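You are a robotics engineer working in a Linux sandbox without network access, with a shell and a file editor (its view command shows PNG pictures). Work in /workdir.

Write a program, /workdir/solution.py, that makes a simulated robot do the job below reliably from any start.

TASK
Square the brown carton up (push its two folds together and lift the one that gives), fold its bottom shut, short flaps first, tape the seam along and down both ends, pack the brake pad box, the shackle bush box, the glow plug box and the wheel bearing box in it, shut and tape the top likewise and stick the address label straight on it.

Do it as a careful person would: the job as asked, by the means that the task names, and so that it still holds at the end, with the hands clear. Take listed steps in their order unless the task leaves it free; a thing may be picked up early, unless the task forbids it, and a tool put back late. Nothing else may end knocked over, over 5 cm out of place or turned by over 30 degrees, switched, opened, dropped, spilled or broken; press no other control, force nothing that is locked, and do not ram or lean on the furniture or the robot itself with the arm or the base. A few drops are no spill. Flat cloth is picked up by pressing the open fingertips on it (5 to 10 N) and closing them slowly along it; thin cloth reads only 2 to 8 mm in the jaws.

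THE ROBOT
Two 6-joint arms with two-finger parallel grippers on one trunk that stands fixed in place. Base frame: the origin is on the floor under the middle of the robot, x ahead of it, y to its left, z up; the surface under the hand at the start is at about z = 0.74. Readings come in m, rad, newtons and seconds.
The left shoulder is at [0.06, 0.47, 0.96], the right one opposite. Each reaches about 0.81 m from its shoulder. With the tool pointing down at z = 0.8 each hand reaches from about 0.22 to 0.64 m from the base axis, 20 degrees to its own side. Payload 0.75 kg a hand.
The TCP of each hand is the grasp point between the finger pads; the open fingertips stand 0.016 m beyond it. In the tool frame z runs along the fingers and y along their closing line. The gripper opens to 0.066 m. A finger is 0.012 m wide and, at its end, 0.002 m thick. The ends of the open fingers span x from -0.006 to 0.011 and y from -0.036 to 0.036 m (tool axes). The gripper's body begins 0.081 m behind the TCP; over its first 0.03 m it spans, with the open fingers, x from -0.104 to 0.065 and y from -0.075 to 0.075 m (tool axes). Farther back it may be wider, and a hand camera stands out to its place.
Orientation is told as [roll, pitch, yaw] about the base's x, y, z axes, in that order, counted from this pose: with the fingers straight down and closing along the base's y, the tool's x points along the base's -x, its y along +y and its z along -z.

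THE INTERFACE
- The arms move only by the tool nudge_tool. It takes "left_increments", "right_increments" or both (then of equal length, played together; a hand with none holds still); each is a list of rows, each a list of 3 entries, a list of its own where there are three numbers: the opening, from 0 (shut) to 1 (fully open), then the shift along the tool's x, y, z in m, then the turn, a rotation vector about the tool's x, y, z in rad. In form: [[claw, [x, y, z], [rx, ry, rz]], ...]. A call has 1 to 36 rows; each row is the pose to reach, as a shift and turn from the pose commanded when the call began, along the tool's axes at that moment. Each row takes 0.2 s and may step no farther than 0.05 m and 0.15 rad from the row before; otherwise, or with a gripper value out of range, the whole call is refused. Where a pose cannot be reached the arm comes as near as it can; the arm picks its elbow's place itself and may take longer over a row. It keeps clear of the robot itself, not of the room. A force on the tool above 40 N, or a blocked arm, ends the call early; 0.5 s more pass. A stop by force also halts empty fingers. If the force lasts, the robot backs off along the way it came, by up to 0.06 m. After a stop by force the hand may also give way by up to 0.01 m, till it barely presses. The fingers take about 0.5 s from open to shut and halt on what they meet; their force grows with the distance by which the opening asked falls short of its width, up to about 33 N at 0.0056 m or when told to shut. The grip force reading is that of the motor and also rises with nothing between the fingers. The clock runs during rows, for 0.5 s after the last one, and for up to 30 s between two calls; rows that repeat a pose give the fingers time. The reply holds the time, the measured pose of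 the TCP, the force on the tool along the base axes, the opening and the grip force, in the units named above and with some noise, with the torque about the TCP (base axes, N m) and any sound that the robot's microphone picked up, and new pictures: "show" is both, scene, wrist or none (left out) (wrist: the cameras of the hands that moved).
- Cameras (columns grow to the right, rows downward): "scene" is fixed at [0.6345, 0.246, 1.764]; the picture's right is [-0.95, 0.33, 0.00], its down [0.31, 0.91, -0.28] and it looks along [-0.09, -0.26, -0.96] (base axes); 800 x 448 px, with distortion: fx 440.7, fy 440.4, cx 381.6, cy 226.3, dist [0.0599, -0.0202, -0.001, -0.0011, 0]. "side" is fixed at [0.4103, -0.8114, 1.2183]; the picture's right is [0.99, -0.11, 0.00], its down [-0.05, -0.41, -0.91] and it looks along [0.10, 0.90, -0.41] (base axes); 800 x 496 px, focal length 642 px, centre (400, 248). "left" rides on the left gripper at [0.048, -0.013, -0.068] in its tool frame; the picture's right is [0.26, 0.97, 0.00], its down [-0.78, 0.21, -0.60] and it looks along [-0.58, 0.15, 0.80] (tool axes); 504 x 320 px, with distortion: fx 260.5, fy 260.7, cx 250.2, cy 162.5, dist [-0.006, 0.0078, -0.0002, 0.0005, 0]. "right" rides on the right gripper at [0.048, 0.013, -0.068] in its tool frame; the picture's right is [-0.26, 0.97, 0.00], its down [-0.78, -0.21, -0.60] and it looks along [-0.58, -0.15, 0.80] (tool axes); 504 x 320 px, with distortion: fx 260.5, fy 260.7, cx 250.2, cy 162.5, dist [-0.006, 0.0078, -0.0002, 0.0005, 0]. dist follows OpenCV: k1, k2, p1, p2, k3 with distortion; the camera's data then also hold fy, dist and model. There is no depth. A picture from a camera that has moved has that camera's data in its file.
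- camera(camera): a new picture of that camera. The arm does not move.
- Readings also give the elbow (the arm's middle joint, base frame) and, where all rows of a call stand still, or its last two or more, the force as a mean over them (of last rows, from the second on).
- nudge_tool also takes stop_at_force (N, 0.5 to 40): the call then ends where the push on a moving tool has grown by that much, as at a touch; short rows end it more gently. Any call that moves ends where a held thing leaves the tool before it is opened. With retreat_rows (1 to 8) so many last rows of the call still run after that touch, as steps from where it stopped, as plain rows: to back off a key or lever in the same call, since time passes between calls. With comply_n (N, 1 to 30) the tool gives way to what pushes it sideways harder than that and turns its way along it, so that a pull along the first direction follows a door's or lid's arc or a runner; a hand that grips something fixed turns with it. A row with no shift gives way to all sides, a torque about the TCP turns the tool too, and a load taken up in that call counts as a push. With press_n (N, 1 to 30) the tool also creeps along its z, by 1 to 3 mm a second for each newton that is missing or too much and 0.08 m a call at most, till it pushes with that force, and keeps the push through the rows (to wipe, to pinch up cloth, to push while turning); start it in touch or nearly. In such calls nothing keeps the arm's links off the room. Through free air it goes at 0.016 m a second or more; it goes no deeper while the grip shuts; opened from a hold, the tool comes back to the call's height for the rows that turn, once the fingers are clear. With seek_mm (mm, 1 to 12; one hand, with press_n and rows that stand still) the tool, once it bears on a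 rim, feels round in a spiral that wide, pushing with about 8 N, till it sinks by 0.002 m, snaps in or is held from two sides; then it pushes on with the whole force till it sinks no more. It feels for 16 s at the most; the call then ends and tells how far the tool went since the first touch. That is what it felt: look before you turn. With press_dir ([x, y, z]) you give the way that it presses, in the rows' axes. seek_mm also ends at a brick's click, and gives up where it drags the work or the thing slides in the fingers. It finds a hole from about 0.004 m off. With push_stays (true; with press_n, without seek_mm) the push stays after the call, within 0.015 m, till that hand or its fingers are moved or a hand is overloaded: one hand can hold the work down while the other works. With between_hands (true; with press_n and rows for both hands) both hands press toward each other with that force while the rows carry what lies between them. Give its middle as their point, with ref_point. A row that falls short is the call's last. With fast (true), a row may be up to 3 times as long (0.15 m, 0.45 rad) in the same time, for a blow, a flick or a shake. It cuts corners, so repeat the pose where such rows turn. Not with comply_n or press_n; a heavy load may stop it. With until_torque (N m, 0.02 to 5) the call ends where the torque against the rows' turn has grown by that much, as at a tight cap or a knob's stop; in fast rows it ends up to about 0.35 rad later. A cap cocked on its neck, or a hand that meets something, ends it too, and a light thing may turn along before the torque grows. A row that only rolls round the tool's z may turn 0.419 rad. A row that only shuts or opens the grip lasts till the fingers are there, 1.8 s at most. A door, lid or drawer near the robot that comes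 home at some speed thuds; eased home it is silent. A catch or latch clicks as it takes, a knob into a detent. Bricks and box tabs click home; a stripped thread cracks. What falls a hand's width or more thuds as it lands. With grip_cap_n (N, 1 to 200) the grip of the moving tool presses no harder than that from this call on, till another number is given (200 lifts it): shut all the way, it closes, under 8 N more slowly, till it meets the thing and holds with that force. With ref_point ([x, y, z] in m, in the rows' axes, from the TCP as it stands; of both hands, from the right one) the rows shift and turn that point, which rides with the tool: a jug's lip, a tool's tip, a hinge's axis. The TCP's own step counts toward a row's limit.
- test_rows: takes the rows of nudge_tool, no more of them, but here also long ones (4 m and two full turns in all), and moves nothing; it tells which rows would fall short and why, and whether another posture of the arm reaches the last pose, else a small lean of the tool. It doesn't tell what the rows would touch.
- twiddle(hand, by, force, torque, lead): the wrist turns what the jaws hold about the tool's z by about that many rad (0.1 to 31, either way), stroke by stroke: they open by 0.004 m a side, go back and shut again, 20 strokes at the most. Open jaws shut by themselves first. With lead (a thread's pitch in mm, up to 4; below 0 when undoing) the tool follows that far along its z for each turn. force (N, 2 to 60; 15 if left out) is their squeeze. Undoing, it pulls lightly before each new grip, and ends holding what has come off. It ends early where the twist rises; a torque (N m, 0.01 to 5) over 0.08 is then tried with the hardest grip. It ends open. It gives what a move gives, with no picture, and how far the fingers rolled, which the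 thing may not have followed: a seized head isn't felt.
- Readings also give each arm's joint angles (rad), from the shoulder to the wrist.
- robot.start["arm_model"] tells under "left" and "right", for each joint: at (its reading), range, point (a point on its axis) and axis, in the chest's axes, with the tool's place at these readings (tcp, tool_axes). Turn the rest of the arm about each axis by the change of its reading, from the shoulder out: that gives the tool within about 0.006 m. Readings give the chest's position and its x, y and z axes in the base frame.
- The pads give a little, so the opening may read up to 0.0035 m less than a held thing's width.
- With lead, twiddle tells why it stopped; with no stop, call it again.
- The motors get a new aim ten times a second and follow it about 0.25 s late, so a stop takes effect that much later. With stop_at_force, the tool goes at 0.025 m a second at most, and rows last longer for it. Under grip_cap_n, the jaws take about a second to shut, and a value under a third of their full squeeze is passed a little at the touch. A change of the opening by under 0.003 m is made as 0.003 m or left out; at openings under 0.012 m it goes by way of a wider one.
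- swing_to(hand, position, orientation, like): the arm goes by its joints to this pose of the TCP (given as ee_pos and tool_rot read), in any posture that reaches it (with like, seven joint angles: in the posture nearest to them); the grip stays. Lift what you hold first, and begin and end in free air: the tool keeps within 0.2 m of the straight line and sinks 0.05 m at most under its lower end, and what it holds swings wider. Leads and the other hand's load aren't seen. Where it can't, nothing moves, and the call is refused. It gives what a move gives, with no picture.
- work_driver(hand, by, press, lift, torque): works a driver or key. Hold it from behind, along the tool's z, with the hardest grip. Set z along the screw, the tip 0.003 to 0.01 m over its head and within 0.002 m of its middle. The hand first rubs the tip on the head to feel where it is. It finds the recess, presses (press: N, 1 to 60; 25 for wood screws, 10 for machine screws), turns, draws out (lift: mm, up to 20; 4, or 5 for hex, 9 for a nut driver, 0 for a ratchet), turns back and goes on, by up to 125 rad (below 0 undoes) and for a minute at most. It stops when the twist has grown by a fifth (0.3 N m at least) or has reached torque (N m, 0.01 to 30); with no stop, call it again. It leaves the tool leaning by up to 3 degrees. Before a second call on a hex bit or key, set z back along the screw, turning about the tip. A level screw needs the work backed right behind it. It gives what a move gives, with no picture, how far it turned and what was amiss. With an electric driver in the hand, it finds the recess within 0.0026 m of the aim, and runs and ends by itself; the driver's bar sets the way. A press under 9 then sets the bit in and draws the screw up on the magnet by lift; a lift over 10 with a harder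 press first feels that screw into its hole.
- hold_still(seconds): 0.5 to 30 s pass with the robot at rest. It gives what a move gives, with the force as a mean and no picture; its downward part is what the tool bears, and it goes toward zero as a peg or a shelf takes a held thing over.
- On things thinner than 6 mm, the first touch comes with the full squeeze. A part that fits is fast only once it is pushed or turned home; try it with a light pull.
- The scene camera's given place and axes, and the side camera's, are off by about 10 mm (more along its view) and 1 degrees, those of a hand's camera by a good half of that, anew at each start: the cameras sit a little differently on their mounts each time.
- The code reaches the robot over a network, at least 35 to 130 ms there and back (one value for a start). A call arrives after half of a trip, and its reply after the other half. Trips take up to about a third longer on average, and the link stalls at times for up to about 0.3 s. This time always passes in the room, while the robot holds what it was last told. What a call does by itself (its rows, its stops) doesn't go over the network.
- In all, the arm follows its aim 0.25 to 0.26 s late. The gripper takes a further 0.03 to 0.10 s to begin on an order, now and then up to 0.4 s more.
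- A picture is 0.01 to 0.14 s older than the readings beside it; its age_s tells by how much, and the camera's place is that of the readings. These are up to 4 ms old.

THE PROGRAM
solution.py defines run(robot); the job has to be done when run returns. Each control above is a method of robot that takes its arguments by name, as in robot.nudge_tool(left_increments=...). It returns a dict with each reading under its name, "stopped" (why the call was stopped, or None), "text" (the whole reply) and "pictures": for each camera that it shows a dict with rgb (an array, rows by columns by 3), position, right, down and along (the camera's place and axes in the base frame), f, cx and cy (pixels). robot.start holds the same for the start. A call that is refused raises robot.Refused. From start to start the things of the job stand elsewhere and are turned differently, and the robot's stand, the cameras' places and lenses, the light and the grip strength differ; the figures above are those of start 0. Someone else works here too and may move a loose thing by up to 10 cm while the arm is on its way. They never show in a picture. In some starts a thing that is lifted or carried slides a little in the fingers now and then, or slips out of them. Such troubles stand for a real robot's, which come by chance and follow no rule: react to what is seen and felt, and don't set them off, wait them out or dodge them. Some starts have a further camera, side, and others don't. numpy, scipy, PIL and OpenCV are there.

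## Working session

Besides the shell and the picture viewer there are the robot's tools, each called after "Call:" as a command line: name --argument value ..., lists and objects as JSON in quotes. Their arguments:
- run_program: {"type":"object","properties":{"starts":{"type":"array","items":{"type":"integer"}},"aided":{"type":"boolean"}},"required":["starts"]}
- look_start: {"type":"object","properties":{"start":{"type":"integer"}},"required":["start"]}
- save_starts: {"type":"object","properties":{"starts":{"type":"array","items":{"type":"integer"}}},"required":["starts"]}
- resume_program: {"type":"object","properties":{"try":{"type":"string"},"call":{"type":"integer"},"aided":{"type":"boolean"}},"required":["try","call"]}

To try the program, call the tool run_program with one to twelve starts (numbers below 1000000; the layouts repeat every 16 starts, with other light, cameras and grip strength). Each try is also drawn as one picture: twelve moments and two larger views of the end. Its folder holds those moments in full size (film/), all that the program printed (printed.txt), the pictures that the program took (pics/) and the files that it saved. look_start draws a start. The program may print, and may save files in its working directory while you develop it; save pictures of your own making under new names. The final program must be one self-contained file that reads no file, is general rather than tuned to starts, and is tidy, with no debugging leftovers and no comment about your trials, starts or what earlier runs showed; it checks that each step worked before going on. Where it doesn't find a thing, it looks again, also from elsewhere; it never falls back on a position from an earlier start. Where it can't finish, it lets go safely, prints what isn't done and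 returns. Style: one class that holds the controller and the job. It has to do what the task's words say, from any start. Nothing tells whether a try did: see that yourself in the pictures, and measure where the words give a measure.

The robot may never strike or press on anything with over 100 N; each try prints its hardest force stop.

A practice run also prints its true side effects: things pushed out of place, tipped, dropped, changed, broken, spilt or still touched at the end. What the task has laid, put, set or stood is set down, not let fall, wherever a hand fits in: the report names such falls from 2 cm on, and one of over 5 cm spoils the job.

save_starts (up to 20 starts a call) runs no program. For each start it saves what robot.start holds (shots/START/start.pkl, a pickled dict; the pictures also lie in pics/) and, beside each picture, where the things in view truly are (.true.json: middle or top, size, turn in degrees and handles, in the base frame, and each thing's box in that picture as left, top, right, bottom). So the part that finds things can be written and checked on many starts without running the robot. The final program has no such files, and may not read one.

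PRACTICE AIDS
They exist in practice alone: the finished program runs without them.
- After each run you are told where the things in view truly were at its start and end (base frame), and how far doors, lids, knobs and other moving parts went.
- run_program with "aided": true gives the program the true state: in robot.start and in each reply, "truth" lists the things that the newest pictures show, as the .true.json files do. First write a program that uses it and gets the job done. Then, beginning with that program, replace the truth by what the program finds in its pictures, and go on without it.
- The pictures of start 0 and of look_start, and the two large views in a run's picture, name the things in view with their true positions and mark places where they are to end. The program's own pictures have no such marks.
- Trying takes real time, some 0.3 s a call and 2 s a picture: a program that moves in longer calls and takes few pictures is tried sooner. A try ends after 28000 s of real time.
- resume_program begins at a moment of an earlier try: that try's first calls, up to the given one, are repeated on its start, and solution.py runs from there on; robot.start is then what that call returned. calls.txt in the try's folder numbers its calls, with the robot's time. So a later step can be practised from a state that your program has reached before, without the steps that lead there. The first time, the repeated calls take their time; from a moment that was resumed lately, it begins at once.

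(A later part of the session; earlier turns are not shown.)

```bash
cd /workdir; ls; cat src/00_head.py src/40_control.py src/64_tape.py
```

```text
dev
pics
runs
shots
solution.py
src
start0
v
"""Squares a flat carton up, tapes its bottom, packs four boxes in it, tapes its top and labels it."""
from contextlib import suppress
from functools import partial
from itertools import islice, product
from types import SimpleNamespace

import cv2
import numpy as np
from scipy.sparse import coo_matrix
from scipy.sparse.csgraph import connected_components
from scipy.spatial.transform import Rotation

X, Y, Z = np.eye(3)
ZERO = np.zeros(3)
rad = np.radians

# ---- The robot
HANDS = ("left", "right")
CAMERAS = ("left", "right", "scene")
SIDE = {"left": 1, "right": -1}
DOWN = np.diag([-1.0, 1.0, -1.0])
LINK_TO_TOOL = np.array([[0.0, 0, 1], [0, 1, 0], [-1, 0, 0]])
SHOULDER = {h: np.array([0.06, 0.47 * SIDE[h], 0.96]) for h in HANDS}
JOINT_SIGN = {"left": np.array([-1.0, 1, 1, -1, 1, -1]), "right": np.ones(6)}
JOINT_LOW = np.array([-3.054, -1.815, 0.035, -3.054, -1.833, -3.054])
JOINT_HIGH = np.array([3.054, 1.222, 3.107, 3.054, 2.199, 3.054])
UPPER_ARM, FOREARM, HAND_LENGTH = np.array([0.06, 0, 0.3]), 0.3, 0.1997
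OPENING = 0.066
TIP = np.array([0.00475, 0, 0.016])  # middle of the fingers' ends, tool axes
NAIL = np.array([0.0095, 0, 0.016])  # their edge on the camera's side
EYE, GAZE = np.array([0.048, 0, -0.068]), np.array([-0.5, 0, 0.866])  # a hand's camera, and where it sees best
# How the soft joints yield: to the links' weight, to their own friction, and to a load.
LINK_WEIGHT = 9.81 * np.array([0.9, 0.6, 0.9])
SAG = np.array([0, 2.1, 2.3, 15, 8, 0]) * 1e-3
FRICTION = np.array([4.3, 2.5, 9.0, 4, 3.3, 7]) * 1e-3
LOAD_FRICTION = np.array([0, 1.2, 0.1, 0, 0, 0]) * 1e-3
STIFFNESS = np.array([75.0, 250, 220, 50, 110, 15])
SHOULDER_TORQUE = 9.0  # about the upright axis; with more the arm counts as blocked
# Joint poses that show the table from many sides while they exercise every joint.
SURVEY = {
    "left": [[0.3, 0.6, 1.0, 0.4, 1.9, -1.9], [-0.1, -0.2, 1.7, 0.5, 1.1, -1.9], [0.4, 0.4, 1.2, 0.0, 1.6, -0.8],
             [1.0, 0.0, 2.0, -0.6, 0.8, -0.8], [1.4, -0.4, 2.1, -0.7, 1.5, -0.7], [-0.6, -0.3, 2.3, 0.8, 1.8, 0.5],
             [0.4, 0.2, 1.9, 1.1, 1.0, 0.4], [0.7, 0.4, 0.9, 0.0, 1.5, 1.0], [0.5, 0.5, 1.2, 0.3, 1.7, 1.2],
             [0.4, 0.0, 1.7, 0.9, 0.9, 1.4]],
    "right": [[0.8, -0.1, 2.0, 0.9, 0.5, 1.9], [0.5, 0.4, 1.3, 0.6, 0.9, 1.9], [1.0, -0.1, 1.8, 0.0, 1.2, 1.0],
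              [1.3, -0.2, 1.9, -0.4, 1.1, 1.0], [0.9, 0.5, 1.2, -0.8, 1.3, 0.7], [0.5, 0.7, 0.7, 0.6, 1.9, -0.2],
              [-0.4, -0.4, 2.3, 1.0, 1.5, 0.4], [0.6, 0.4, 1.1, -0.2, 1.5, -1.6], [0.4, -0.7, 2.3, 0.0, 0.5, -1.1],
              [0.2, -0.1, 1.7, 0.0, 1.6, 0.2]],
}
# Expected errors of a camera: six joint offsets, the shift of the arm's foot, the shift and the turn of the mount.
WRIST_PRIOR = [0.02, 0.01, 0.01, 0.04, 0.04, 0.04] + [0.006, 0.006, 0.003] + [0.006] * 6
FIXED_PRIOR = [1.0] * 6 + [0.012] * 3 + [1.0] * 3 + [0.02] * 3
TOOL_PRIOR, JOINT_NOISE = 0.003, 0.001  # of the tool's place, and of a joint's reading

# ---- The things
TABLE = 0.74
LONG, SHORT, HEIGHT, FLAP = 0.223, 0.153, 0.101, 0.075  # the carton, between the middles of its walls
FLOOR, RIM, UPTURNED = 0.748, 0.845, 0.9165  # heights in the upright carton, and of the rim of the upturned one
BOXES = {"brake pad box": (0.1, 0.052, 0.038), "shackle bush box": (0.08, 0.044, 0.04),
         "glow plug box": (0.1, 0.036, 0.024), "wheel bearing box": (0.056, 0.056, 0.022)}
BOX_COLOURS = dict(zip(BOXES, ("red", "green", "yellow", "blue")))
# A colour meets all of its rows: a * log(red / green) + b * log(blue / green) + c * log(green) > d.
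COLOURS = {"red": [(1, 0, 0, 0.55), (1, 1, 0, 0.3)], "green": [(-1, 0, 0, 0.17), (0, -1, 0, 0.17)],
           "yellow": [(-1, 0, 0, -0.25), (1, 0, 0, -0.1), (-1, -1, 0, 0.38)], "blue": [(-1, 1, 0, 0.4), (0, 1, 0, 0.2)],
           "orange": [(1, 0, 0, 0.17), (0, -1, 0, 0.6), (0, 0, 1, 4)], "white": [(0, 1, 0, -0.17), (0, 0, 1, 5.1)],
           "dark": [(0, 0, -1, -4.5), (0, 1, 0, -0.15), (-1, 0, 0, -0.15)]}
ROLL, ROLLER = np.array([0.126, 0.026, 0]), np.array([0.235, -0.033, 0])  # of the tape gun, from its handle's middle
PLATE = np.array([[0.232, -0.038], [0.175, -0.027], [0.054, -0.014], [0.054, 0.041], [0.16, 0.042], [0.24, -0.031]])
SEAT = np.array([-0.012, -0.029, rad(51), 0])  # how the gun sits in the hand, give or take
LABEL, FEEDER = (0.114, 0.076), (0.118, 0.12, 0.075)
# The boxes go in a heap in the middle, clear of the short flaps' swing: how far along, and how high over the floor.
SLOTS = {"brake pad box": (-0.027, 0), "shackle bush box": (0.031, 0),
         "glow plug box": (0.002, 0.04), "wheel bearing box": (0.002, 0.064)}
SPOT, SKEW = np.array([0.385, -0.135, TABLE]), rad(-15)  # where and how turned both hands reach all of the carton


class CartonJob:
    """The controller of both arms and the job that they do. A step that fails raises RuntimeError."""

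    def __init__(self, robot):
        self.robot = robot
        self.reply = robot.start
        self.errors = {name: np.zeros(15) for name in CAMERAS}
        self.posture = {h: self.joints(h) for h in HANDS}
        self.aim = {h: goal(*self.pose(h), grip=1.0) for h in HANDS}
        self.command = dict(self.aim)
        self.direction = {h: np.zeros(6) for h in HANDS}
        self.load = {h: None for h in HANDS}
        self.adrift = set()  # hands whose commanded pose is known only roughly
        self.views = {}  # the pictures taken since the last move
        self.heard = ""
        self.spot = self.edge = self.label = self.gun_rest = self.gun = self.carton = self.carried = None
        self.boxes, self.attempt = {}, 0

    # ---- Readings

    def call(self, name, **arguments):
        reply = getattr(self.robot, name)(**arguments)
        self.reply = {**self.reply, **reply}
        self.heard += reply["text"].partition("heard:")[2].partition("\n")[0]
        if name != "camera":
            self.views = {}
        return reply

    def read_pose(self, hand):
        turn = Rotation.from_euler("xyz", self.reply[hand + "_tool_rot"]).as_matrix()
        return np.array(self.reply[hand + "_ee_pos"]), turn @ DOWN

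    def joints(self, hand):
        """The joint angles as they are read."""
        coarse = np.delete(self.reply[hand + "_joint angles"], 2)
        fine = nearest_posture(hand, *self.read_pose(hand), coarse)
        return fine if fine is not None and np.abs(fine - coarse).max() < 0.01 else coarse

    def pose(self, hand):
        """Where the tool truly is."""
        return tool_pose(hand, self.joints(hand), self.errors[hand])

    def standing(self, hand, q, grip):
        """The waypoint at which the tool is when the arm truly stands at q."""
        return shifted(goal(*forward(hand, q), grip), self.errors[hand][6:9])

    def where(self, hand, point=TIP):
        p, R = self.pose(hand)
        return p + R @ point

    def opening(self, hand):
        return self.reply[hand + "_opening"]

    def holds(self, hand, width):
        return -0.008 < self.opening(hand) - width < 0.006

    # ---- Motion

    def lead(self, hand, q, force, grip):
        """The pose to command so that the arm truly stands at q and pushes with `force`."""
        self.direction[hand] = np.clip(self.direction[hand] + (q - self.posture[hand]) / 0.003, -1, 1)
        self.posture[hand] = q
        moment, load = ZERO, self.load[hand]
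        if load:
            R = forward(hand, q)[1]
            moment = np.cross(R @ load.point, force) + np.cross(R @ load.middle, load.weight * Z)
            force = force + load.weight * Z
        lead = yielding(hand, q, self.direction[hand], force, moment)
        return goal(*forward(hand, q - self.errors[hand][:6] + lead), grip)

    def swing(self, hand, q):
        """Goes to a posture by the joints, which also makes the commanded pose known again."""
        grip = self.aim[hand].grip
        command = self.lead(hand, q, ZERO, grip)
        self.call("swing_to", hand=hand, position=command.p.tolist(), like=np.insert(q, 2, 0).tolist(),
                  orientation=Rotation.from_matrix(command.R @ DOWN).as_euler("xyz").tolist())
        self.command[hand], self.aim[hand] = command, self.standing(hand, q, grip)
        self.adrift.discard(hand)

    def recover(self, hand, known):
        """Takes up the place where a stop has left the arm; `known` if that is the commanded pose now."""
        q = self.joints(hand) + self.errors[hand][:6]
        grip = self.command[hand].grip
        self.posture[hand], self.direction[hand] = q, np.zeros(6)
        self.aim[hand], self.command[hand] = goal(*self.pose(hand), grip), goal(*self.read_pose(hand), grip)
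        self.adrift.add(hand)
        if not known:
            with suppress(self.robot.Refused):
                self.swing(hand, q)

    def play(self, commands, hold, **options):
        """Sends commanded poses, the same number for each hand, in as few calls as may be."""
        rows, last = [], {h: self.command[h] for h in commands}
        for poses in zip(*commands.values()):
            target = dict(zip(commands, poses))
            count = max(steps(last[h], target[h], 0.049, 0.148) for h in target)
            rows += [{h: blend(last[h], target[h], (i + 1) / count) for h in target} for i in range(count)]
            last = target
        rows += [last] * hold
        while rows:
            count = 1
            while count < min(36, len(rows)) and all(
                    np.linalg.norm(rotvec(self.command[h].R.T @ w.R)) < 2.9 for h, w in rows[count].items()):
                count += 1
            for h in commands:
                base = self.command[h]
                options[h + "_increments"] = [[float(row[h].grip), (base.R.T @ (row[h].p - base.p)).tolist(),
                                               rotvec(base.R.T @ row[h].R).tolist()] for row in rows[:count]]
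            reply = self.call("nudge_tool", **options)
            self.command.update(rows[count - 1])
            if reply["stopped"] or "out of reach" in reply["text"]:
                for h in HANDS if reply["stopped"] else commands:
                    self.recover(h, "measured one" in reply["text"])
                raise RuntimeError("a move ended early: " + str(reply["stopped"] or "out of reach"))
            rows = rows[count:]

    def move(self, ways, step=0.03, turn=0.12, hold=0, **options):
        """Moves hands in step along straight lines through their waypoints."""
        aim, posture, path = dict(self.aim), dict(self.posture), {h: [] for h in ways}
        for points in zip(*ways.values()):
            count = max(steps(aim[h], w, step, turn) for h, w in zip(ways, points))
            for h, w in zip(ways, points):
                w = shifted(w, ZERO, aim[h].grip if w.grip is None else w.grip, w.force)
                for i in range(count):
                    on = blend(aim[h], w, (i + 1) / count)
                    posture[h] = nearest_posture(h, on.p - self.errors[h][6:9], on.R, posture[h])
                    if posture[h] is None:
                        raise RuntimeError(f"the {h} hand cannot reach {on.p.round(2)}")
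                    path[h].append((posture[h], on.force, on.grip))
                aim[h] = w
        self.aim = aim
        self.play({h: [self.lead(h, *row) for row in path[h]] for h in ways}, hold, **options)

    def go(self, hand, *way, **options):
        self.move({hand: way}, **options)

    def grip(self, hand, opening, hold=3, **options):
        self.go(hand, shifted(self.aim[hand], ZERO, opening, self.aim[hand].force), hold=hold, **options)

    def travel(self, postures_wanted, grips=None, hold=0):
        """Moves hands through free air, straight in their joints."""
        for h, q in postures_wanted.items():
            if h in self.adrift:
                with suppress(self.robot.Refused):
                    self.swing(h, self.posture[h])
            if q[4] * self.posture[h][4] < 0:
                self.swing(h, q)
        start = dict(self.posture)
        count = 1 + int(max(np.abs(q - start[h]).max() for h, q in postures_wanted.items()) / 0.1)
        commands = {}
        for h, q in postures_wanted.items():
            self.aim[h] = self.standing(h, q, (grips or {}).get(h, self.aim[h].grip))
            commands[h] = [self.lead(h, on, ZERO, self.aim[h].grip) for on in np.linspace(start[h], q, count + 1)[1:]]
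        self.play(commands, hold)

    def plan(self, hand, way):
        return best_posture(hand, [shifted(w, -self.errors[hand][6:9]) for w in way], self.errors[hand][:6])

    def easiest(self, hand, ways):
        """The first of the ways that a hand can go with ease, else the best."""
        return max(ways, key=lambda way: min(self.plan(hand, way)[1], 0.06))

    def begin(self, ways, thing=None, hold=0):
        """Travels to the first waypoints, in postures that serve for the whole ways, and sees that the thing is still there."""
        firsts = {h: self.plan(h, way) for h, way in ways.items()}
        for h, (_, least) in firsts.items():
            if least < 0:
                raise RuntimeError(f"the {h} hand cannot go the way from {ways[h][0].p.round(2)}")
        self.travel({h: q for h, (q, _) in firsts.items()}, {h: way[0].grip for h, way in ways.items()}, hold)
        if thing:
            self.confirm(thing, *ways)

    def park(self, *hands):
        """Takes hands up beside the work, where their cameras look at it."""
        rest = {h: watching(SPOT + [-0.01, 0, 0.11], SIDE[h] * Y, 16, 0.47) for h in hands or HANDS}
        self.travel({h: postures(h, w.p, w.R)[0] for h, w in rest.items()}, {h: 1.0 for h in rest}, hold=1)

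    # ---- Pictures

    def view(self, name, picture):
        U, _, V = np.linalg.svd(np.column_stack([picture["right"], picture["down"], picture["along"]]))
        K = np.array([[picture["f"], 0, picture["cx"]], [0, picture.get("fy", picture["f"]), picture["cy"]], [0, 0, 1]])
        maps = cv2.initUndistortRectifyMap(K, np.array(picture.get("dist", np.zeros(5))), None, K, picture["rgb"].shape[1::-1], cv2.CV_32F)
        rgb = cv2.remap(picture["rgb"], *maps, cv2.INTER_CUBIC, borderMode=cv2.BORDER_REPLICATE)
        view = SimpleNamespace(name=name, rgb=rgb, K=K, position=np.array(picture["position"]), axes=U @ V)
        if name in HANDS:
            p, R = self.read_pose(name)
            view.joints, view.mount = self.joints(name), (R.T @ (view.position - p), R.T @ view.axes)
        view.pose = camera_pose(view, self.errors[name])
        return view

    def look(self, *names):
        for name in names or CAMERAS:
            if name not in self.views:
                self.views[name] = self.view(name, self.call("camera", camera=name)["pictures"][name])
        return [self.views[name] for name in names or CAMERAS]

    def calibrate(self):
        """Looks round the table and works the errors of the joints and cameras out from the pictures."""
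        views = [self.view(name, self.robot.start["pictures"][name]) for name in CAMERAS]
        for h in HANDS:
            self.swing(h, self.posture[h])
        for left, right in zip(SURVEY["left"], SURVEY["right"]):
            self.travel({"left": np.array(left), "right": np.array(right)}, hold=1)
            views += self.look(*HANDS)
        self.park()
        views += self.look(*HANDS)
        masks = {}
        for h in HANDS:
            fingers = np.percentile([v.rgb.max(2) for v in views if v.name == h], 75, axis=0) < 60
            masks[h] = cv2.erode((~fingers).astype(np.uint8), np.ones((9, 9)))
        self.errors, misses = adjust(views, *tracks(views, masks))
        if np.median(misses) > 1:
            raise RuntimeError("the pictures do not agree with each other")
        for v in views:
            v.pose = camera_pose(v, self.errors[v.name])
        for h in HANDS:
            self.posture[h] = self.joints(h) + self.errors[h][:6]
            self.aim[h] = self.standing(h, self.posture[h], 1.0)
        return views


    # ---- Taping

    def hold_flaps(self, carton):
        """Presses both long flaps shut with the open left hand, from the near end."""
        def pressing(turn, height, force):
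            point = at_height(carton.centre, carton.rim + 0.002 + height) - 0.01 * e + aside * n
            return goal(point, tool(slant(rot_z(rad(turn)) @ -X, 46), Z), 1, -force * Z, TIP)

        (e, n, _), aside = rot_z(carton.yaw).T, 0
        for _ in range(3):
            way = self.easiest("left", [[within_reach("left", pressing(turn, 0.09, 0)), pressing(turn, 0.03, 4),
                                         pressing(turn, 0.002, 18)] for turn in (-22, -26, -30, -34)])
            self.begin({"left": way})
            self.go("left", *way, step=0.012, hold=1)
            astray = (self.pose("left")[0] - way[-1].p) @ n
            if abs(astray) < 0.006:
                return
            self.go("left", *way[1::-1], step=0.02)  # a finger has missed its flap, whose edge pushes the hand away
            aside -= 0.005 * np.sign(astray)
        raise RuntimeError("the long flaps do not go down together")

    def hold_side(self, carton):
        """Moves the left hand out of the tape's way, onto the left flap."""
        e, n, _ = rot_z(carton.yaw).T
        R = tool(slant(n, 52), Z)

        def pressing(out, height, force):
            return goal(at_height(carton.centre, carton.rim + 0.002 + height) + out * n, R, 0, -force * Z, TIP)

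        self.go("left", shifted(self.aim["left"], 0.035 * Z - 0.02 * e))
        self.go("left", shifted(self.aim["left"], 0.1 * n, 0))
        way = [pressing(0.08, 0.035, 0), pressing(0.058, 0.008, 0), pressing(0.058, 0.003, 18)]
        self.begin({"left": way})
        self.go("left", *way, step=0.012)

    def gun_arc(self, gun):
        """From the grasp of the lying gun to where it hangs clear, its nose staying on the table meanwhile."""
        for turn in rad([0, 2, -2, 4, -4, 6, -6, 8, -8, 10, -10]):  # the last joint cannot point the camera outward
            nose = at_height(gun.centre, TABLE) + rot_z(gun.yaw) @ (0.041 * X + 0.207 * rot_z(turn) @ X)
            ways = [(rot_z(gun.yaw + turn * (1 + share)) @ X, 82 - 55 * share) for share in np.linspace(0, 1, 7)]
            arc = [goal(nose + 0.209 * slant(-along, angle), tool(Z, along), 0) for along, angle in ways]
            arc += [shifted(arc[-1], 0.04 * Z), shifted(arc[-1], 0.17 * Z - 0.1 * ways[-1][0])]
            q, least = self.plan("right", arc)
            if least > 0.05 and q[4] > 0:
                return arc
        raise RuntimeError("the tape gun lies out of reach")

    def take_gun(self, gun):
        """Lifts the gun in a light grip, so that it tips until its handle rests on the palm."""
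        arc = self.gun_arc(gun)
        way = [shifted(arc[0], 0.08 * Z, 0.75), shifted(arc[0], ZERO, 0.75)]
        self.begin({"right": way + arc}, gun)
        self.go("right", *way, step=0.015, hold=1)
        self.grip("right", 0, hold=5, grip_cap_n=13)
        if not self.holds("right", 0.024):
            raise RuntimeError("the tape gun is not in the jaws")
        self.load["right"] = SimpleNamespace(weight=3, point=ZERO, middle=ZERO)
        self.go("right", *arc[1:-1], step=0.018, hold=1)
        self.grip("right", 0, hold=2, grip_cap_n=200)
        self.go("right", arc[-1])

    def put_gun_back(self):
        """Lays the gun down a little short of its place, since it slides forward as it tips back."""
        arc = [shifted(w, -0.007 * rot_z(self.gun_rest.yaw) @ X) for w in self.gun_arc(self.gun_rest)[::-1]]
        self.begin({"right": arc})
        self.go("right", arc[1])
        self.go("right", arc[2], step=0.012, grip_cap_n=13)
        self.load["right"] = None
        self.go("right", *arc[3:], step=0.015, hold=1)
        self.grip("right", 0.75, grip_cap_n=200)
        self.go("right", shifted(self.aim["right"], 0.12 * Z))

    def seat_gun(self, row):
        middle, axes = (part[0] for part in gun_in_hand(row[None]))
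        self.gun = SimpleNamespace(axes=axes, roller=middle + axes @ ROLLER)
        self.load["right"] = SimpleNamespace(weight=4, point=self.gun.roller, middle=middle + axes @ [0.093, 0.018, 0])

    def gun_goal(self, carton, along, height, lean, pull=0, press=0, aside=0):
        """The waypoint that holds the gun's roller over the seam, the gun leaning back toward the robot."""
        e, n, _ = rot_z(carton.yaw).T
        down, ahead = -slant(-e, lean), slant(e, 90 - lean)
        R = np.column_stack([down, ahead, np.cross(down, ahead)]) @ self.gun.axes.T
        roller = at_height(carton.centre, carton.rim + 0.014 + height) + along * e + aside * n
        return goal(roller, R, 0, -pull * e - press * Z, self.gun.roller)

    def measure_gun(self, carton):
        """Holds the gun up as for taping, and sees with the left hand's camera how it sits in the jaws."""
        self.seat_gun(SEAT)
        beside, over = self.gun_goal(carton, 0.085, 0.08, 15, aside=-0.24), self.gun_goal(carton, 0.04, 0.08, 15)
        self.begin({"right": [beside, over, self.gun_goal(carton, -LONG / 2, -0.058, 50)]})
        self.go("right", over, hold=1)
        views = []
        for turn, lean in ((-20, 70), (45, 55)):
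            self.begin({"left": [watching(at_height(self.spot, carton.rim + 0.16), rot_z(rad(turn)) @ Y, lean, 0.33)]}, hold=1)
            views += self.look("left")
        p, R = self.pose("right")
        found = fit(views, partial(held_gun, p=p, R=R), SEAT, [0.025, 0.025, rad(20), rad(4)], 3000)
        self.park("left")
        self.go("right", beside)
        if found.quality < 0.45:
            raise RuntimeError("the tape gun does not sit in the jaws as it should")
        self.seat_gun(found.row)

    def run_tape(self, carton):
        end, at = LONG / 2 + 0.0135, partial(self.gun_goal, carton)

        def do(*stages, step=0.008):
            self.go("right", *[at(*stage) for stage in stages], step=step, turn=0.06, hold=1)
            self.peek()

        approach = [at(end - 0.04, 0.0, 15, aside=-0.24), at(end + 0.02, -0.04, 2, aside=-0.13), at(end + 0.015, -0.054, -5)]
        self.begin({"right": approach + [at(0, 0, 16), at(-end, -0.058, 50)]})
        self.go("right", *approach, step=0.02, turn=0.08, hold=1)
        self.peek()
        # The soft shoulder lets the roller stray sideways under load, so the stages aim off by as much.
        self.heard = ""
        do((end, -0.054, -5, 8, 0, -0.008))
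        do((end, -0.035, -3, 8, -1, -0.009), (end, -0.012, 0, 7, -2, -0.011), (end - 0.002, 0.008, 4, 4, -2, -0.014))
        if "rip" not in self.heard:
            raise RuntimeError("the tape has not caught on the far end")
        do((end - 0.02, 0.012, 8, 2, 0, -0.011), (end - 0.04, 0.008, 12, 2, 1, -0.008), (end - 0.045, 0, 12, 2, 10, -0.006))
        do((end - 0.07, 0, 14, 2, 10, -0.003))
        self.hold_side(carton)
        if "snap" in self.heard:
            raise RuntimeError("the tape has parted")
        do((0.02, 0, 16, 2, 10), (-0.04, 0, 20, 2, 10, 0.003), (-end + 0.01, 0, 44, 1, 10, 0.007))
        do((-end - 0.012, 0.002, 47, 1, 3, 0.003), (-end - 0.032, 0, 50, 1, 0))
        do((-end - 0.022, -0.024, 55, 0, 1), (-end - 0.008, -0.034, 56, 0, 1), (-end, -0.035, 56, -7, 1, 0.002))
        do((-end, -0.054, 56, -7, 2, 0.004))
        do((-end, -0.054, 42, -7, 2, 0.004))
        do((-end, -0.054, 32, -7, 2, 0.004))
        do((-end - 0.045, -0.054, 32), (-end - 0.05, 0.02, 22))
        self.go("right", at(-end - 0.04, 0.075, 15, aside=-0.03), at(-0.06, 0.08, 15, aside=-0.22))
```

```bash
cd /workdir; cat src/90_job.py src/80_label.py src/62_flaps.py; cat dev/lg.sh dev/sol_all.py
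```

```text
    # ---- The job

    def square_up(self):
        def room(place):
            w = goal(place + 0.115 * Y, tool(slant(Y, 24), -Y), by=NAIL)
            return np.vstack([footprint(place, 0, 0.25, LONG), w.p + hand_points(0) @ w.R.T])

        self.open_flat(self.find_lying(), self.roomiest([np.array([0.455, y, TABLE]) for y in (-0.13, -0.145, -0.16, -0.175)], room))

    def fold_bottom_ends(self):
        self.fold_pair(self.see_carton(), LONG / 2, UPTURNED - 0.0045, 0, 100, 4)
        self.park()
        carton = self.see_carton()
        for h, lean in (("left", 20), ("right", 10)):
            out = SIDE[h] * rot_z(wrap(carton.yaw, np.pi / 2)) @ Y
            self.crease(h, at_height(carton.centre, UPTURNED - 0.0045) + LONG / 2 * out, out, SIDE[h] * np.cross(Z, out), lean)
            self.park(h)

    def fold_top_ends(self):
        carton = self.see_carton()
        for end in (1, -1):
            self.fold_short_top(carton, end * rot_z(carton.yaw) @ X)

    def fold_sides(self):
        carton = self.see_carton()
        self.fold_pair(carton, SHORT / 2, carton.rim, min(carton.long_flaps.min(), 0), 90, 6)

    def tape(self):
        carton = self.see_carton()
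        gun = self.find_gun()
        if np.linalg.norm(gun.centre - self.gun_rest.centre) > 0.03:
            self.gun_rest = gun
        self.take_gun(gun)
        self.measure_gun(carton)
        self.hold_flaps(carton)
        self.run_tape(carton)
        self.put_gun_back()
        self.go("left", shifted(self.aim["left"], 0.06 * Z + 0.04 * Y))

    def turn_over(self):
        def room(place):
            low = [self.flip_goal("right", place, *pose) for pose in ((0.853, 0, 0, 12, 0.008), (0.803, 0, -180, -12))]
            low.append(self.flip_goal("left", place, 0.803, 0, 0, 50, 0.02))
            return np.vstack([footprint(place, 0, LONG + 0.04, SHORT)] + [w.p + hand_points(OPENING * w.grip) @ w.R.T for w in low])

        places = [np.array([self.spot[0], -0.12 + aside, TABLE]) for aside in sorted(np.arange(-0.04, 0.041, 0.01), key=abs)]
        self.flip(self.see_carton(), self.roomiest(places, room))

    def packing_place(self):
        places = [np.array([self.spot[0], y, TABLE]) for y in (-0.24, -0.22, -0.2, -0.18)]
        return self.roomiest(places, lambda place: footprint(place, 0, LONG, SHORT + 0.02))

    def pack(self, name):
        if self.attempt:
            self.boxes[name] = self.find_box(name)
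        if not (self.move_box(name) or self.move_box(name)):
            raise RuntimeError(f"the {name} is not within the right hand's reach yet")

    def put_label(self):
        carton = self.see_carton()
        self.begin({"left": [watching(self.label.centre, Y, 0, 0.28)]}, hold=1)
        self.label = self.find_label()
        self.take_label(self.label)
        self.stick_label(carton)

    def stands(self, rim, place, yaw, play=1):
        carton = self.find_carton(rim, place, yaw)
        return np.linalg.norm(carton.centre - place) < 0.025 * play and abs(carton.yaw - yaw) < rad(7) * play

    def steps(self):
        """What is to be done, how it is done, and how to see that it is."""
        def shut(side, fold_ends):
            return [(f"fold the {side}'s short flaps", fold_ends, lambda: self.see_carton().short_flaps.min() > 60),
                    (f"fold the {side}'s long flaps", self.fold_sides, lambda: self.see_carton().long_flaps.min() > 25),
                    (f"tape the {side}", self.tape, self.is_taped)]

        bottom = shut("bottom", self.fold_bottom_ends)
        bottom.insert(1, ("turn the carton lengthwise", lambda: self.turn_standing(self.see_carton(), SKEW, self.spot),
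                          lambda: self.stands(UPTURNED, self.spot, SKEW)))
        return [("look the table over", self.survey, lambda: self.spot is not None),
                ("square the carton up", self.square_up, lambda: self.find_lying().shear > rad(75)),
                ("stand the carton on its top", lambda: self.stand_up(self.find_lying(), self.spot),
                 lambda: self.stands(UPTURNED, self.spot, np.pi / 2, 3) and np.abs(self.carton.row[4:]).max() < rad(30)),
                *bottom,
                ("turn the carton over", self.turn_over, self.is_upright),
                ("spread the top's long flaps", lambda: self.spread(self.see_carton()), lambda: self.see_carton().long_flaps.max() < -30),
                ("make room for packing", lambda: self.drag(self.see_carton(), self.packing_place(), 0),
                 lambda: self.stands(RIM, self.packing_place(), 0, 1.5)),
                *[(f"pack the {name}", partial(self.pack, name), partial(self.is_packed, name)) for name in BOXES],
                ("bring the carton back", lambda: self.drag(self.see_carton(), self.spot, SKEW), lambda: self.stands(RIM, self.spot, SKEW)),
                *shut("top", self.fold_top_ends),
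                ("stick the label on", self.put_label, self.is_labelled)]

    def withdraw(self):
        """Sets down what the hands hold and takes them clear of the work."""
        troubles = RuntimeError, self.robot.Refused
        with suppress(*troubles):
            if self.load["right"]:
                rise = max(self.carton.rim + 0.09 - self.where("right", self.load["right"].point)[2], 0) * Z
                self.go("right", *[within_reach("right", shifted(self.aim["right"], shift)) for shift in (rise, rise - 0.05 * Y)])
                self.put_gun_back()
            if self.carried and self.holds(self.carried[0].hand, self.carried[0].width):
                self.set_down(*self.carried, 0.96)
        self.carried = self.load["right"] = None
        for h in HANDS:
            with suppress(*troubles):
                self.grip(h, min(1, (self.opening(h) + 0.012) / OPENING), grip_cap_n=200)
                back = shifted(self.aim[h], -0.025 * self.aim[h].R[:, 2])
                self.go(h, *[within_reach(h, shifted(back, rise * max(0, 1.02 - back.p[2]) * Z)) for rise in (0, 0.3, 0.6, 1)])
        with suppress(*troubles):
            self.park()

    def accomplish(self, task, act, done):
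        """Does a step, again if it does not show as done; tells whether it does in the end."""
        for self.attempt in range(4):
            try:
                act()
                self.park()
            except (RuntimeError, self.robot.Refused) as trouble:
                print(f"{task}: {trouble}")
                self.withdraw()
            with suppress(RuntimeError, self.robot.Refused):
                if done():
                    return True
        return False

    def work(self):
        steps = self.steps()
        while steps and self.accomplish(*steps[0]):
            steps.pop(0)
        print("Not done: " + ", ".join(task for task, _, _ in steps) if steps else "The carton is packed, taped and labelled.")


def run(robot):
    CartonJob(robot).work()

    # ---- Labelling

    def pinching(self, point, along, pitch, grip):
        """The waypoint that points the left hand along the label and down, one finger above the other."""
        return goal(point, tool(slant(-along, 90 - pitch), np.cross(Z, along)), grip, by=TIP)

    def take_label(self, label):
        """Lifts the overhanging end with the lower finger, shuts the upper one on it and peels the label off."""
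        along = rot_z(label.yaw) @ X

        def lower_tip(inward, height, grip):
            point = label.centre + (inward - LABEL[0] / 2) * along + height * Z
            return self.pinching(point + grip * OPENING / 2 * slant(along, pitch), along, pitch, grip)

        for pitch in range(40, 66, 5):
            way = [lower_tip(-0.008, 0.09, 0.7), lower_tip(-0.008, 0, 0.7), lower_tip(-0.004, -0.016, 0.7), lower_tip(0.013, -0.016, 0.7)]
            if hand_clearance(way + [lower_tip(0.014, 0.008, 0)], self.surroundings()[-1:]) > 0.012:
                break
        self.begin({"left": way}, label)
        self.go("left", *way, step=0.012, hold=1)
        self.peek()
        self.go("left", lower_tip(0.013, 0.001, 0.7), step=0.004, hold=1)
        self.peek()
        self.go("left", *[lower_tip(0.014, 0.008 - 0.01 * grip, grip) for grip in np.linspace(0.65, 0, 12)], hold=2)
        self.peek()
        self.go("left", lower_tip(0.02, 0.03, 0), lower_tip(0.04, 0.07, 0), lower_tip(0.05, 0.16, 0), step=0.008)
        self.peek()

    def stick_label(self, carton):
        """Lays the label on the left flap from its far end on, and dabs it down with the right hand."""
        e, n, _ = rot_z(carton.yaw).T
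        middle = at_height(carton.centre, RIM + 0.001) + 0.035 * n
        far, free = middle + LABEL[0] / 2 * e, LABEL[0] - 0.015

        def held(slope, lift=0.0, grip=0, back=0.0):
            return self.pinching(far + free * slant(-e, 90 - slope) + lift * Z - back * e, e, 32, grip)

        def over(along, height, aside=0.0, force=0):
            return goal(middle + along * e + aside * n + height * Z, tool(slant(-n, 20), -e), 0, -force * Z, TIP)

        def dabs(places):
            return [over(along, height, aside, force) for along, aside in places
                    for height, force in ((0.012, 0), (0, 6), (0.012, 0))]

        self.begin({"left": [held(45, 0.05), held(6)]})
        left_behind = fit(self.look("scene"), lying_label, self.label.row, [0.11, 0.11, 0.5])
        if left_behind.quality > 0.7 and left_behind.shares["white"] > 0.6:
            raise RuntimeError("the label is still on its feeder")
        self.go("left", held(45, 0.015))
        self.go("left", held(45), held(25), held(6), step=0.006, hold=1)
        self.peek()
        self.begin({"right": [over(0.045, 0.08), over(0.045, 0), over(-0.05, 0)]})
        self.go("right", *dabs([(0.045, 0), (0.022, 0), (0, 0)])[:-1], step=0.01, hold=1)
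        self.grip("left", 0.25, hold=2)
        self.go("left", held(6, 0.004, 0.25, 0.03), step=0.006)
        self.go("left", held(6, 0.06, 0.25, 0.04), shifted(held(6, 0.1, 0.25, 0.02), 0.2 * Y))
        self.go("right", over(0, 0.012), *dabs([(-0.022, 0), (-0.046, 0)] + [(along, -0.025) for along in (-0.045, -0.015, 0.015, 0.045)]
                                                + [(along, 0.025) for along in (0.045, 0.015, -0.015, -0.045)]), step=0.012)
        self.go("right", over(-0.045, 0.08, 0.025))
    # ---- Flaps

    def fold_pair(self, carton, half, height, start, end, push):
        """Folds the flaps on the left and on the right inward together, each with a shut hand."""
        axes = rot_z(wrap(carton.yaw, np.pi / 2))

        def both(angle, gap, force, radius=0.055):
            poses = []
            for h in HANDS:
                out = SIDE[h] * axes[:, 1]
                R, normal = tool(slant(out, 47), -out), slant(out, 90 - angle)
                point = at_height(carton.centre, height) + half * out + radius * slant(-out, angle)
                poses.append(goal(point + normal * (0.002 + gap + TIP[0] * abs(normal @ R[:, 0])), R, 0,
                                  -force * normal, TIP))
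            return poses

        before = [both(0, 0.04 - 0.1 * np.sin(rad(start)), 0, 0.11), both(start, 0.02, 0)]
        fold = [both(angle, 0, push * max(angle, 0) / end) for angle in np.linspace(start, end, 8)]
        self.begin(dict(zip(HANDS, zip(*before, *fold))), carton)
        self.move(dict(zip(HANDS, zip(*before))))
        self.move(dict(zip(HANDS, zip(*fold))), step=0.012, hold=1)
        self.peek()
        self.move(dict(zip(HANDS, zip(both(75, 0, 2), both(55, 0, 1), both(45, 0.04, 0)))), step=0.02)

    def crease(self, hand, hinge, out, camera, lean):
        """Squeezes a half folded flap against the inside of its wall, so that it stays down."""
        def astride(inward, height, grip, lean=0):
            R = tool(slant(out, lean) + 0.3 * camera, camera)
            return within_reach(hand, goal(hinge - inward * out + height * Z - 0.018 * camera, R, grip, by=TIP))

        down = [astride(0.008, 0.10, 1, lean), astride(0.012, 0.02, 1, lean / 2), astride(0.012, -0.032, 1)]
        self.begin({hand: down})
        self.go(hand, *down, step=0.015)
        for grip in (0.6, 0.3, 0.2):
            with suppress(RuntimeError):  # the yielding flap is taken for a thing that slips out
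                self.go(hand, astride(0.033 * grip - 0.003, -0.032, grip), step=0.005, hold=1)
        self.peek()
        self.go(hand, astride(0.025, -0.032, 0.9), astride(0.02, 0.02, 0.9, lean / 2), astride(0.01, 0.10, 0.9, lean))

    def turn_standing(self, carton, yaw, place):
        """Takes the upturned carton by a long flap, and turns and moves it."""
        first, last = (wrap(angle + np.pi / 4) - np.pi / 4 for angle in (carton.yaw, yaw))

        def held(share, lift=0.008, grip=0):
            along = rot_z(first + share * (last - first)) @ X
            middle = carton.centre + share * (place - carton.centre)
            return goal(at_height(middle, 0.974 + lift) + SHORT / 2 * np.cross(along, Z), tool(Z, -along), grip)

        reach = [within_reach("right", held(0, 0.06, 0.7)), held(0, 0, 0.7)]
        carry = [held(share) for share in np.linspace(0, 1, 5)] + [held(1, -0.002)]
        self.begin({"right": reach + carry}, carton)
        self.go("right", *reach)
        self.grip("right", 0)
        self.go("right", *carry, step=0.02, turn=0.08, hold=1)
        self.let_go("right", 0.5, 0.05 * Z)


    def fold_short_top(self, carton, out):
        """Pushes a short top flap over with one finger of the open right hand, then creases it."""
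        hinge, camera = at_height(carton.centre, RIM - 0.0055) + LONG / 2 * out, np.cross(Z, out) * np.sign(-out[0])

        def astride(inward, height, grip):
            return goal(hinge - inward * out + height * Z, tool(Z, camera), grip, by=TIP)

        reach = [within_reach("right", astride(-0.055, 0.11, 0.5)), within_reach("right", astride(-0.04, 0.05, 0.5))]
        fold = [within_reach("right", astride(-0.02, 0.045, 0.7)), astride(0.005, 0.03, 1), astride(0.012, 0.01, 1), astride(0.012, -0.032, 1)]
        self.begin({"right": reach + fold}, carton)
        self.go("right", *reach)
        self.go("right", *fold, step=0.012)
        self.peek()
        for grip in (0.6, 0.3, 0.2):
            with suppress(RuntimeError):  # the yielding flap is taken for a thing that slips out
                self.go("right", astride(0.033 * grip - 0.003, -0.032, grip), step=0.005, hold=1)
        self.peek()
        self.go("right", astride(0.025, -0.032, 0.9), astride(0.02, 0.02, 0.9), within_reach("right", astride(0.01, 0.10, 0.9)))
#!/bin/bash
# lg.sh try from to : compact log between call numbers
awk -v a=$2 -v b=$3 '/^[0-9]+ t/{n=$1} /^!! /{n=$2} n>=a && n<=b' /workdir/runs/$1/log.txt | grep -v "${V:-brake \[\|glow  \[\|shack \[\|wheel \[\|FAILED\|SAVED}" | sed 's/ o0.000//g; s/ t[0-9]* / /; s/ res [0-9.]*//; s/; the commanded pose.*//; s/\([^0-9]\)0\./\1./g' | tr -s ' ' | cut -c1-${W:-170}
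import sys; sys.path.insert(0,'/workdir/dev')
from devjob import *
def run(robot):
    j=Dev(robot); j.peeking=()
    try: j.all()
    except Exception as e: say('CRASHED',traceback.format_exc())
```

```bash
cd /workdir; cat src/50_find.py src/70_pack.py; ls runs | tail -14; ls runs/130_start92 | head -30
```

```text
    # ---- Finding things

    def look_round(self, point, turn):
        """Pictures of a point from another side, by the hands that are free and reach there."""
        ways = {h: [within_reach(h, watching(at_height(point, max(point[2], 0.81)), SIDE[h] * rot_z(rad(turn)) @ Y, 10, 0.42))]
                for h in HANDS if not self.load[h]}
        ways = {h: way for h, way in ways.items() if self.plan(h, way)[1] > 0.03}
        if not ways:
            return []
        self.begin(ways, hold=1)
        views = self.look(*ways, "scene")
        self.park(*ways)
        return views

    def seek(self, name, searches, point, sure=0.7, views=None):
        """Tries the searches till one is sure of its find; failing that, with pictures from other sides as well."""
        views = views or self.look()
        for turn in (35, -25, 70, None):
            for search in searches:
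                found = search(views)
                if found.quality > sure:
                    return found
            views = views + (self.look_round(point, turn) if turn else [])
        raise RuntimeError(f"the {name} is not to be seen")

    def confirm(self, thing, *hands):
        """Makes sure that a thing has not been moved while the hands were on their way."""
        views, free = self.look(*hands, "scene"), np.zeros(len(thing.row))
        free[:3] = 0.11, 0.11, 0.5
        here = fit(views, thing.model, thing.row, free / 20, 100)
        if here.quality < 0.65 and fit(views, thing.model, thing.row, free, 2500).quality > here.quality + 0.15:
            raise RuntimeError("the thing has been moved")

    def find_lying(self):
        """The carton on its side: flat, square or anything between."""
        carton = self.seek("carton", [partial(fit, model=lying_carton, start=[0.42, -0.12, 0, rad(shear)], crowd=4000,
                                              spread=[0.16, 0.22, 0.7, rad(play)]) for shear, play in ((2, 0), (90, 28), (32, 30))], SPOT)
        carton.yaw, carton.shear = carton.row[2:]
        carton.centre = at_height(carton.row, TABLE) - 0.075 * np.cos(carton.shear) * rot_z(carton.yaw) @ Y
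        return carton

    def find_carton(self, rim, place, yaw):
        """The standing carton, expected at a place, with the angles of its long and of its short flaps."""
        def search(wider):
            return partial(fit, model=partial(standing_carton, rim=rim), start=np.r_[place[:2], yaw, rad([90, 15, 50, 15, 50])],
                           spread=np.r_[wider * np.array([0.04, 0.04, 0.2]), 0.14, rad([80, 65, 80, 65])], crowd=1500 * wider)

        carton = self.carton = self.seek("carton", [search(1), search(3)], at_height(place, rim), 0.66)
        carton.centre, carton.yaw, carton.rim = at_height(carton.row, TABLE), carton.row[2], rim
        carton.long_flaps, carton.short_flaps = np.degrees(carton.row[4::2]), np.degrees(carton.row[5::2])
        return carton

    def see_carton(self):
        return self.find_carton(self.carton.rim, self.carton.centre, self.carton.yaw)

    def find_box(self, name, views=None):
        """A box on the table, first near where it last was; it lies flat unless another face fits clearly better."""
        def search(views, middle, spread):
            rough, finds = fit(views, partial(colour_patch, size=sizes[0], colour=colour), middle[:2], spread, 1500), []
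            while len(finds) < 3 and not any(found.quality > 0.75 for found in finds):
                model = partial(lying_box, size=sizes[len(finds)], colour=colour)
                finds.append(fit(views, model, [*rough.row, 0, TABLE], [0.04, 0.04, 1.7, 0], 600))
            return max(finds, key=lambda found: found.quality + 0.08 * (found is finds[0]))

        sizes, colour = np.array(BOXES[name])[[[0, 1, 2], [0, 2, 1], [1, 2, 0]]], BOX_COLOURS[name]
        areas = [(np.array([0.49, 0.08, TABLE]), [0.29, 0.36])]
        if name in self.boxes:
            areas.insert(0, (self.boxes[name].centre, [0.13, 0.13]))
        searches = [partial(search, middle=middle, spread=spread) for middle, spread in areas]
        return box_found(self.seek(name, searches, areas[0][0], 0.72, views))

    def find_gun(self):
        area = np.array([0.47, -0.45, 0.76])
        self.begin({"right": [watching(area, -Y, 0, 0.42)]}, hold=1)
        gun = self.seek("tape gun", [partial(fit, model=lying_gun, start=[0.38, -0.45, 0], spread=[0.15, 0.22, turn], crowd=crowd)
                                     for turn, crowd in ((0.5, 3000), (1.6, 9000))], area, 0.75)
        gun.centre, gun.yaw = at_height(gun.row, TABLE), gun.row[2]
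        return gun

    def find_label(self, views=None):
        label = self.seek("label", [partial(fit, model=lying_label, start=[0.4, 0.24, 0], spread=[0.19, 0.22, 0.8], crowd=4000)],
                          np.array([0.4, 0.24, TABLE]), 0.75, views)
        label.centre, label.yaw = at_height(label.row, TABLE + FEEDER[2]), label.row[2]
        return label

    def is_taped(self):
        """Whether tape runs all along the seam and down both ends, as far as any camera can see them."""
        carton = self.see_carton()
        (e, n, _), top = rot_z(carton.yaw).T, at_height(carton.centre, carton.rim + 0.002)
        views = self.look() + self.look_round(top, 25)
        stretches = [(top + np.outer(np.linspace(-0.1, 0.1, 11), e), Z)] + [
            (top + (LONG / 2 + 0.002) * out - np.outer([0.012, 0.024], Z), out) for out in (e, -e)]
        return all((tape_contrast(views, *stretch, n).mean(0) > 0.22).filled(True).all() for stretch in stretches)

    def is_upright(self):
        """The shut, upturned carton has the same outline as the upright one, but shows its tape."""
        carton = self.find_carton(RIM, self.spot, 0)
        e, n, _ = rot_z(carton.yaw).T
        seam = at_height(carton.centre, UPTURNED) + np.outer(np.linspace(-0.08, 0.08, 5), e)
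        if tape_contrast(self.look(), seam, Z, n).mean(1).min() > 0.3:
            carton.rim = UPTURNED
        return carton.rim == RIM

    def is_packed(self, name):
        carton = self.see_carton()
        along, height = SLOTS[name]
        start = [*(carton.centre + along * rot_z(carton.yaw) @ X)[:2], carton.yaw + np.pi / 2, FLOOR + height]
        found = fit(self.look(), partial(lying_box, size=np.array(BOXES[name]), colour=BOX_COLOURS[name]), start, [0.06, 0.04, 1.6, 0.01])
        return found.shares[BOX_COLOURS[name]] > 0.25

    def is_labelled(self):
        carton = self.see_carton()
        found = fit(self.look(), stuck_label, [*carton.centre[:2], carton.yaw], [0.06, 0.06, 0.6])
        return found.shares["white"] > 0.5 and abs(found.row[2] - carton.yaw) < rad(10)

    def survey(self):
        """Calibrates, finds everything that the job needs and chooses where to work."""
        views = self.calibrate()
        self.edge = fit(views, table_edge, [0.26], [0.08], 100).row[0]
        views = [view for view in views if view.name in ("left", "scene")]
        self.label = self.find_label(views)
        self.boxes = {name: self.find_box(name, views) for name in BOXES}
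        self.gun_rest = self.find_gun()
        self.choose_spot()

    def choose_spot(self):
        ahead = np.clip(self.edge + 0.103 - SPOT[0], 0, 0.01)
        self.spot = self.roomiest([SPOT + [ahead, 0.6 * ahead - aside, 0] for aside in (0, 0.01, 0.02)], lambda place: np.vstack(
            [footprint(place, yaw, LONG, SHORT) for yaw in (np.pi / 2, np.pi / 4, SKEW)]))

    def surroundings(self, but=None):
        """What stands near the work, as blocks."""
        axes = rot_z(self.label.yaw)
        feeder = block(at_height(self.label.centre, TABLE) + 0.014 * axes[:, 0], axes, [0.142, 0.12, 0.152])
        platform = block([0, 0, 0.79], np.eye(3), [0.36, 1.2, 0.08])
        return [box for name, box in self.boxes.items() if name != but] + gun_blocks(self.gun_rest) + [feeder, platform]

    def roomiest(self, places, points):
        """The first place where `points(place)` keep well clear of the surroundings, else the best one."""
        blocks = self.surroundings()
        return max(places, key=lambda place: min(clearance(points(place), blocks), 0.02))


    # ---- Packing

    def grasps(self, hand, box, blocks, most_lean, most_depth):
        """Ways to take a lying box from above that keep clear of the blocks, the best first."""
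        options = []
        for across in (0, 1):
            length, width, height = box.size[1 - across], box.size[across], box.size[2]
            for side, pitch, roll, offset, depth, play in product(
                    (1, -1), (0, 10, -10, 20, -20, 30, -30, 40, -40), (0, 8, -8, 16, -16, 24, -24),
                    (0, 0.012, -0.012, 0.024, -0.024), (most_depth, 0.012), (0.022, 0.011)):
                if width < OPENING - 0.008 and abs(offset) < length / 2 - 0.015 and np.hypot(pitch, roll) <= most_lean:
                    cost = abs(pitch) / 15 + abs(roll) / 6 + abs(offset) / 0.01 - depth / 0.008 - play / 0.011
                    options.append((cost, across, side, pitch, roll, offset, min(depth, height - 0.004), play))
        for _, across, side, pitch, roll, offset, depth, play in sorted(options):
            along = side * box.axes[:, 1 - across]
            level = tool(slant(along, pitch), along)
            R, width = spin(rad(roll) * along) @ level, box.size[across] / np.cos(rad(roll)) + play
            point = box.centre + offset * along + (box.size[2] / 2 - depth) * Z
            grasp = goal(point, R, min(1, width / OPENING), by=TIP)
            if not postures(hand, grasp.p, R):
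                continue
            grasp.p += max(0, TABLE + 0.002 - (grasp.p + hand_points(width) @ R.T)[:, 2].min()) * Z
            over = shifted(grasp, (0.04 + box.size[2]) * unit(Z - R[:, 2]))
            way = [within_reach(hand, shifted(over, 0.04 * Z + 0.035 * R[:, 0])), over, grasp]
            if hand_clearance(way, blocks) > 0.003 and self.plan(hand, way)[1] > 0.05:
                held = goal(point, level, by=TIP)
                yield SimpleNamespace(hand=hand, way=way, width=box.size[across],
                                      box=block(level.T @ (box.centre - held.p), level.T @ box.axes, box.size))

    def holding(self, grasp, box, lift=0.0, grip=0):
        """The waypoint that brings the grasped box to where `box` lies."""
        return goal(box.centre + lift * Z, box.axes @ grasp.box.axes.T, grip, by=grasp.box.centre)

    def plan_packing(self, name, box, blocks):
        """The right hand's grasp that takes a box into its slot, and that slot."""
        along, height = SLOTS[name]
        axes = rot_z(self.carton.yaw)
        centre = at_height(self.carton.centre, FLOOR + height + box.size[2] / 2) + along * axes[:, 0]
        for grasp in self.grasps("right", box, blocks, 10, 0.016):
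            for quarters in range(4):
                slot = block(centre, axes @ rot_z(quarters * np.pi / 2), box.size)
                way = [self.holding(grasp, slot, 0.1), self.holding(grasp, slot)]
                if abs(way[1].R[:, 1] @ axes[:, 0]) > 0.9 and way[1].R[1, 0] * grasp.way[2].R[1, 0] > 0 and self.plan("right", way)[1] > 0.05:
                    return grasp, slot
        return None

    def plan_relay(self, name, box, blocks):
        """A grasp of either hand that takes a box to a free place from which the right hand can pack it, and that place."""
        places = [block([x, y, TABLE + box.size[2] / 2], rot_z(rad(yaw)), box.size)
                  for x, y, yaw in sorted(product(np.arange(0.29, 0.5, 0.03), np.arange(-0.07, 0.06, 0.02), (90, 60, 120, 30, 150, 0)),
                                          key=lambda p: np.hypot(p[0] - 0.35, p[1] - 0.01) + abs(p[2] - 90) / 1000)]
        outlines = [footprint(place.centre, np.arctan2(*place.axes[1::-1, 0]), *box.size[:2]) for place in places]
        free = (place for place, outline in zip(places, outlines)
                if outline[:, 0].min() > self.edge + 0.008 and clearance(outline, blocks) > 0.015)
        places = list(islice((place for place in free if self.plan_packing(name, place, blocks)), 12))
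        for hand in HANDS:
            for grasp in islice(self.grasps(hand, box, blocks, 45, 0.024), 60):
                for place, half in product(places, (0, 1)):
                    place = block(place.centre, place.axes @ rot_z(half * np.pi), box.size)
                    way = [self.holding(grasp, place, lift, grasp.width / OPENING + 0.14) for lift in (0.07, 0)]
                    if self.plan(hand, way)[1] > 0.05 and hand_clearance(way, blocks) > 0.006:
                        return grasp, place
        raise RuntimeError(f"the {name} is out of reach")

    def pick(self, name, grasp, height):
        """Looks at a box from close by, corrects the grasp by what that shows, takes the box and lifts it."""
        def raised(w):
            return within_reach(hand, shifted(w, max(0, height - w.p[2]) * Z))

        hand, box = grasp.hand, self.boxes[name]
        self.begin({hand: [raised(grasp.way[0])] + grasp.way})
        self.go(hand, grasp.way[0], hold=1)
        model = partial(lying_box, size=box.size, colour=BOX_COLOURS[name])
        start = [*box.centre[:2], np.arctan2(*box.axes[1::-1, 0]), TABLE]
        seen = box_found(fit(self.look(hand), model, start, [0.016, 0.016, 0.2, 0], 300, BOX_COLOURS[name] + " white"))
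        if seen.quality < 0.6:
            raise RuntimeError(f"the {name} is not where it was")
        turn = seen.axes @ box.axes.T
        over, down = (goal(seen.centre + turn @ (w.p - box.centre), turn @ w.R, w.grip) for w in grasp.way[1:])
        self.go(hand, over, down, step=0.015, hold=1)
        self.grip(hand, 0)
        self.peek()
        if not self.holds(hand, grasp.width):
            raise RuntimeError(f"the {name} is not in the jaws")
        self.carried = grasp, seen
        self.go(hand, shifted(over, ZERO, 0), raised(shifted(over, ZERO, 0)), step=0.02)

    def set_down(self, grasp, place, height):
        hand, down = grasp.hand, self.holding(grasp, place)
        above = within_reach(hand, shifted(down, (height - down.p[2]) * Z))
        self.begin({hand: [above, down]})
        self.go(hand, shifted(down, 0.02 * Z), step=0.02)
        with suppress(RuntimeError):  # the box has come to rest early
            self.go(hand, shifted(down, -0.001 * Z), step=0.008, hold=1)
        self.peek()
        self.carried = None
        self.grip(hand, min(1, (self.opening(hand) + 0.009) / OPENING), hold=2)
        self.go(hand, shifted(self.aim[hand], 0.03 * Z), shifted(above, ZERO, self.aim[hand].grip), step=0.02)

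    def move_box(self, name):
        """Takes a box one stage on: into the carton if the right hand reaches it, else to where it does."""
        box = self.boxes[name]
        blocks = self.surroundings(name) + open_carton_blocks(self.carton)
        packing = self.plan_packing(name, box, blocks)
        grasp, place = packing or self.plan_relay(name, box, blocks)
        height = 0.96 if packing else 0.9
        self.pick(name, grasp, height)
        self.set_down(grasp, place, height)
        self.boxes[name] = place
        if not packing:
            self.park(grasp.hand)
        return bool(packing)
127_start88
127_start89
127_start90
127_start91
128_start90
129_start90
130_start100
130_start103
130_start86
130_start92
130_start93
130_start94
130_start95
130_start98
calls.txt
film
film.png
log.txt
p475_scene.jpg
p502_scene.jpg
p885_scene.jpg
p885_side.jpg
pics
printed.txt
rec038_survey.pkl
rec042_lying_gun.pkl
rec046_lying_carton.pkl
rec051_lying_carton.pkl
rec074_lying_carton.pkl
rec077_lying_carton.pkl
rec086_standing_carton.pkl
rec091_standing_carton.pkl
rec099_standing_carton.pkl
rec121_standing_carton.pkl
rec125_standing_carton.pkl
rec134_standing_carton.pkl
rec139_standing_carton.pkl
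rec147_standing_carton.pkl
rec151_lying_gun.pkl
rec154_lying_gun.pkl
rec165_held_gun.pkl
rec201_standing_carton.pkl
rec209_standing_carton.pkl
rec213_lying_gun.pkl
```

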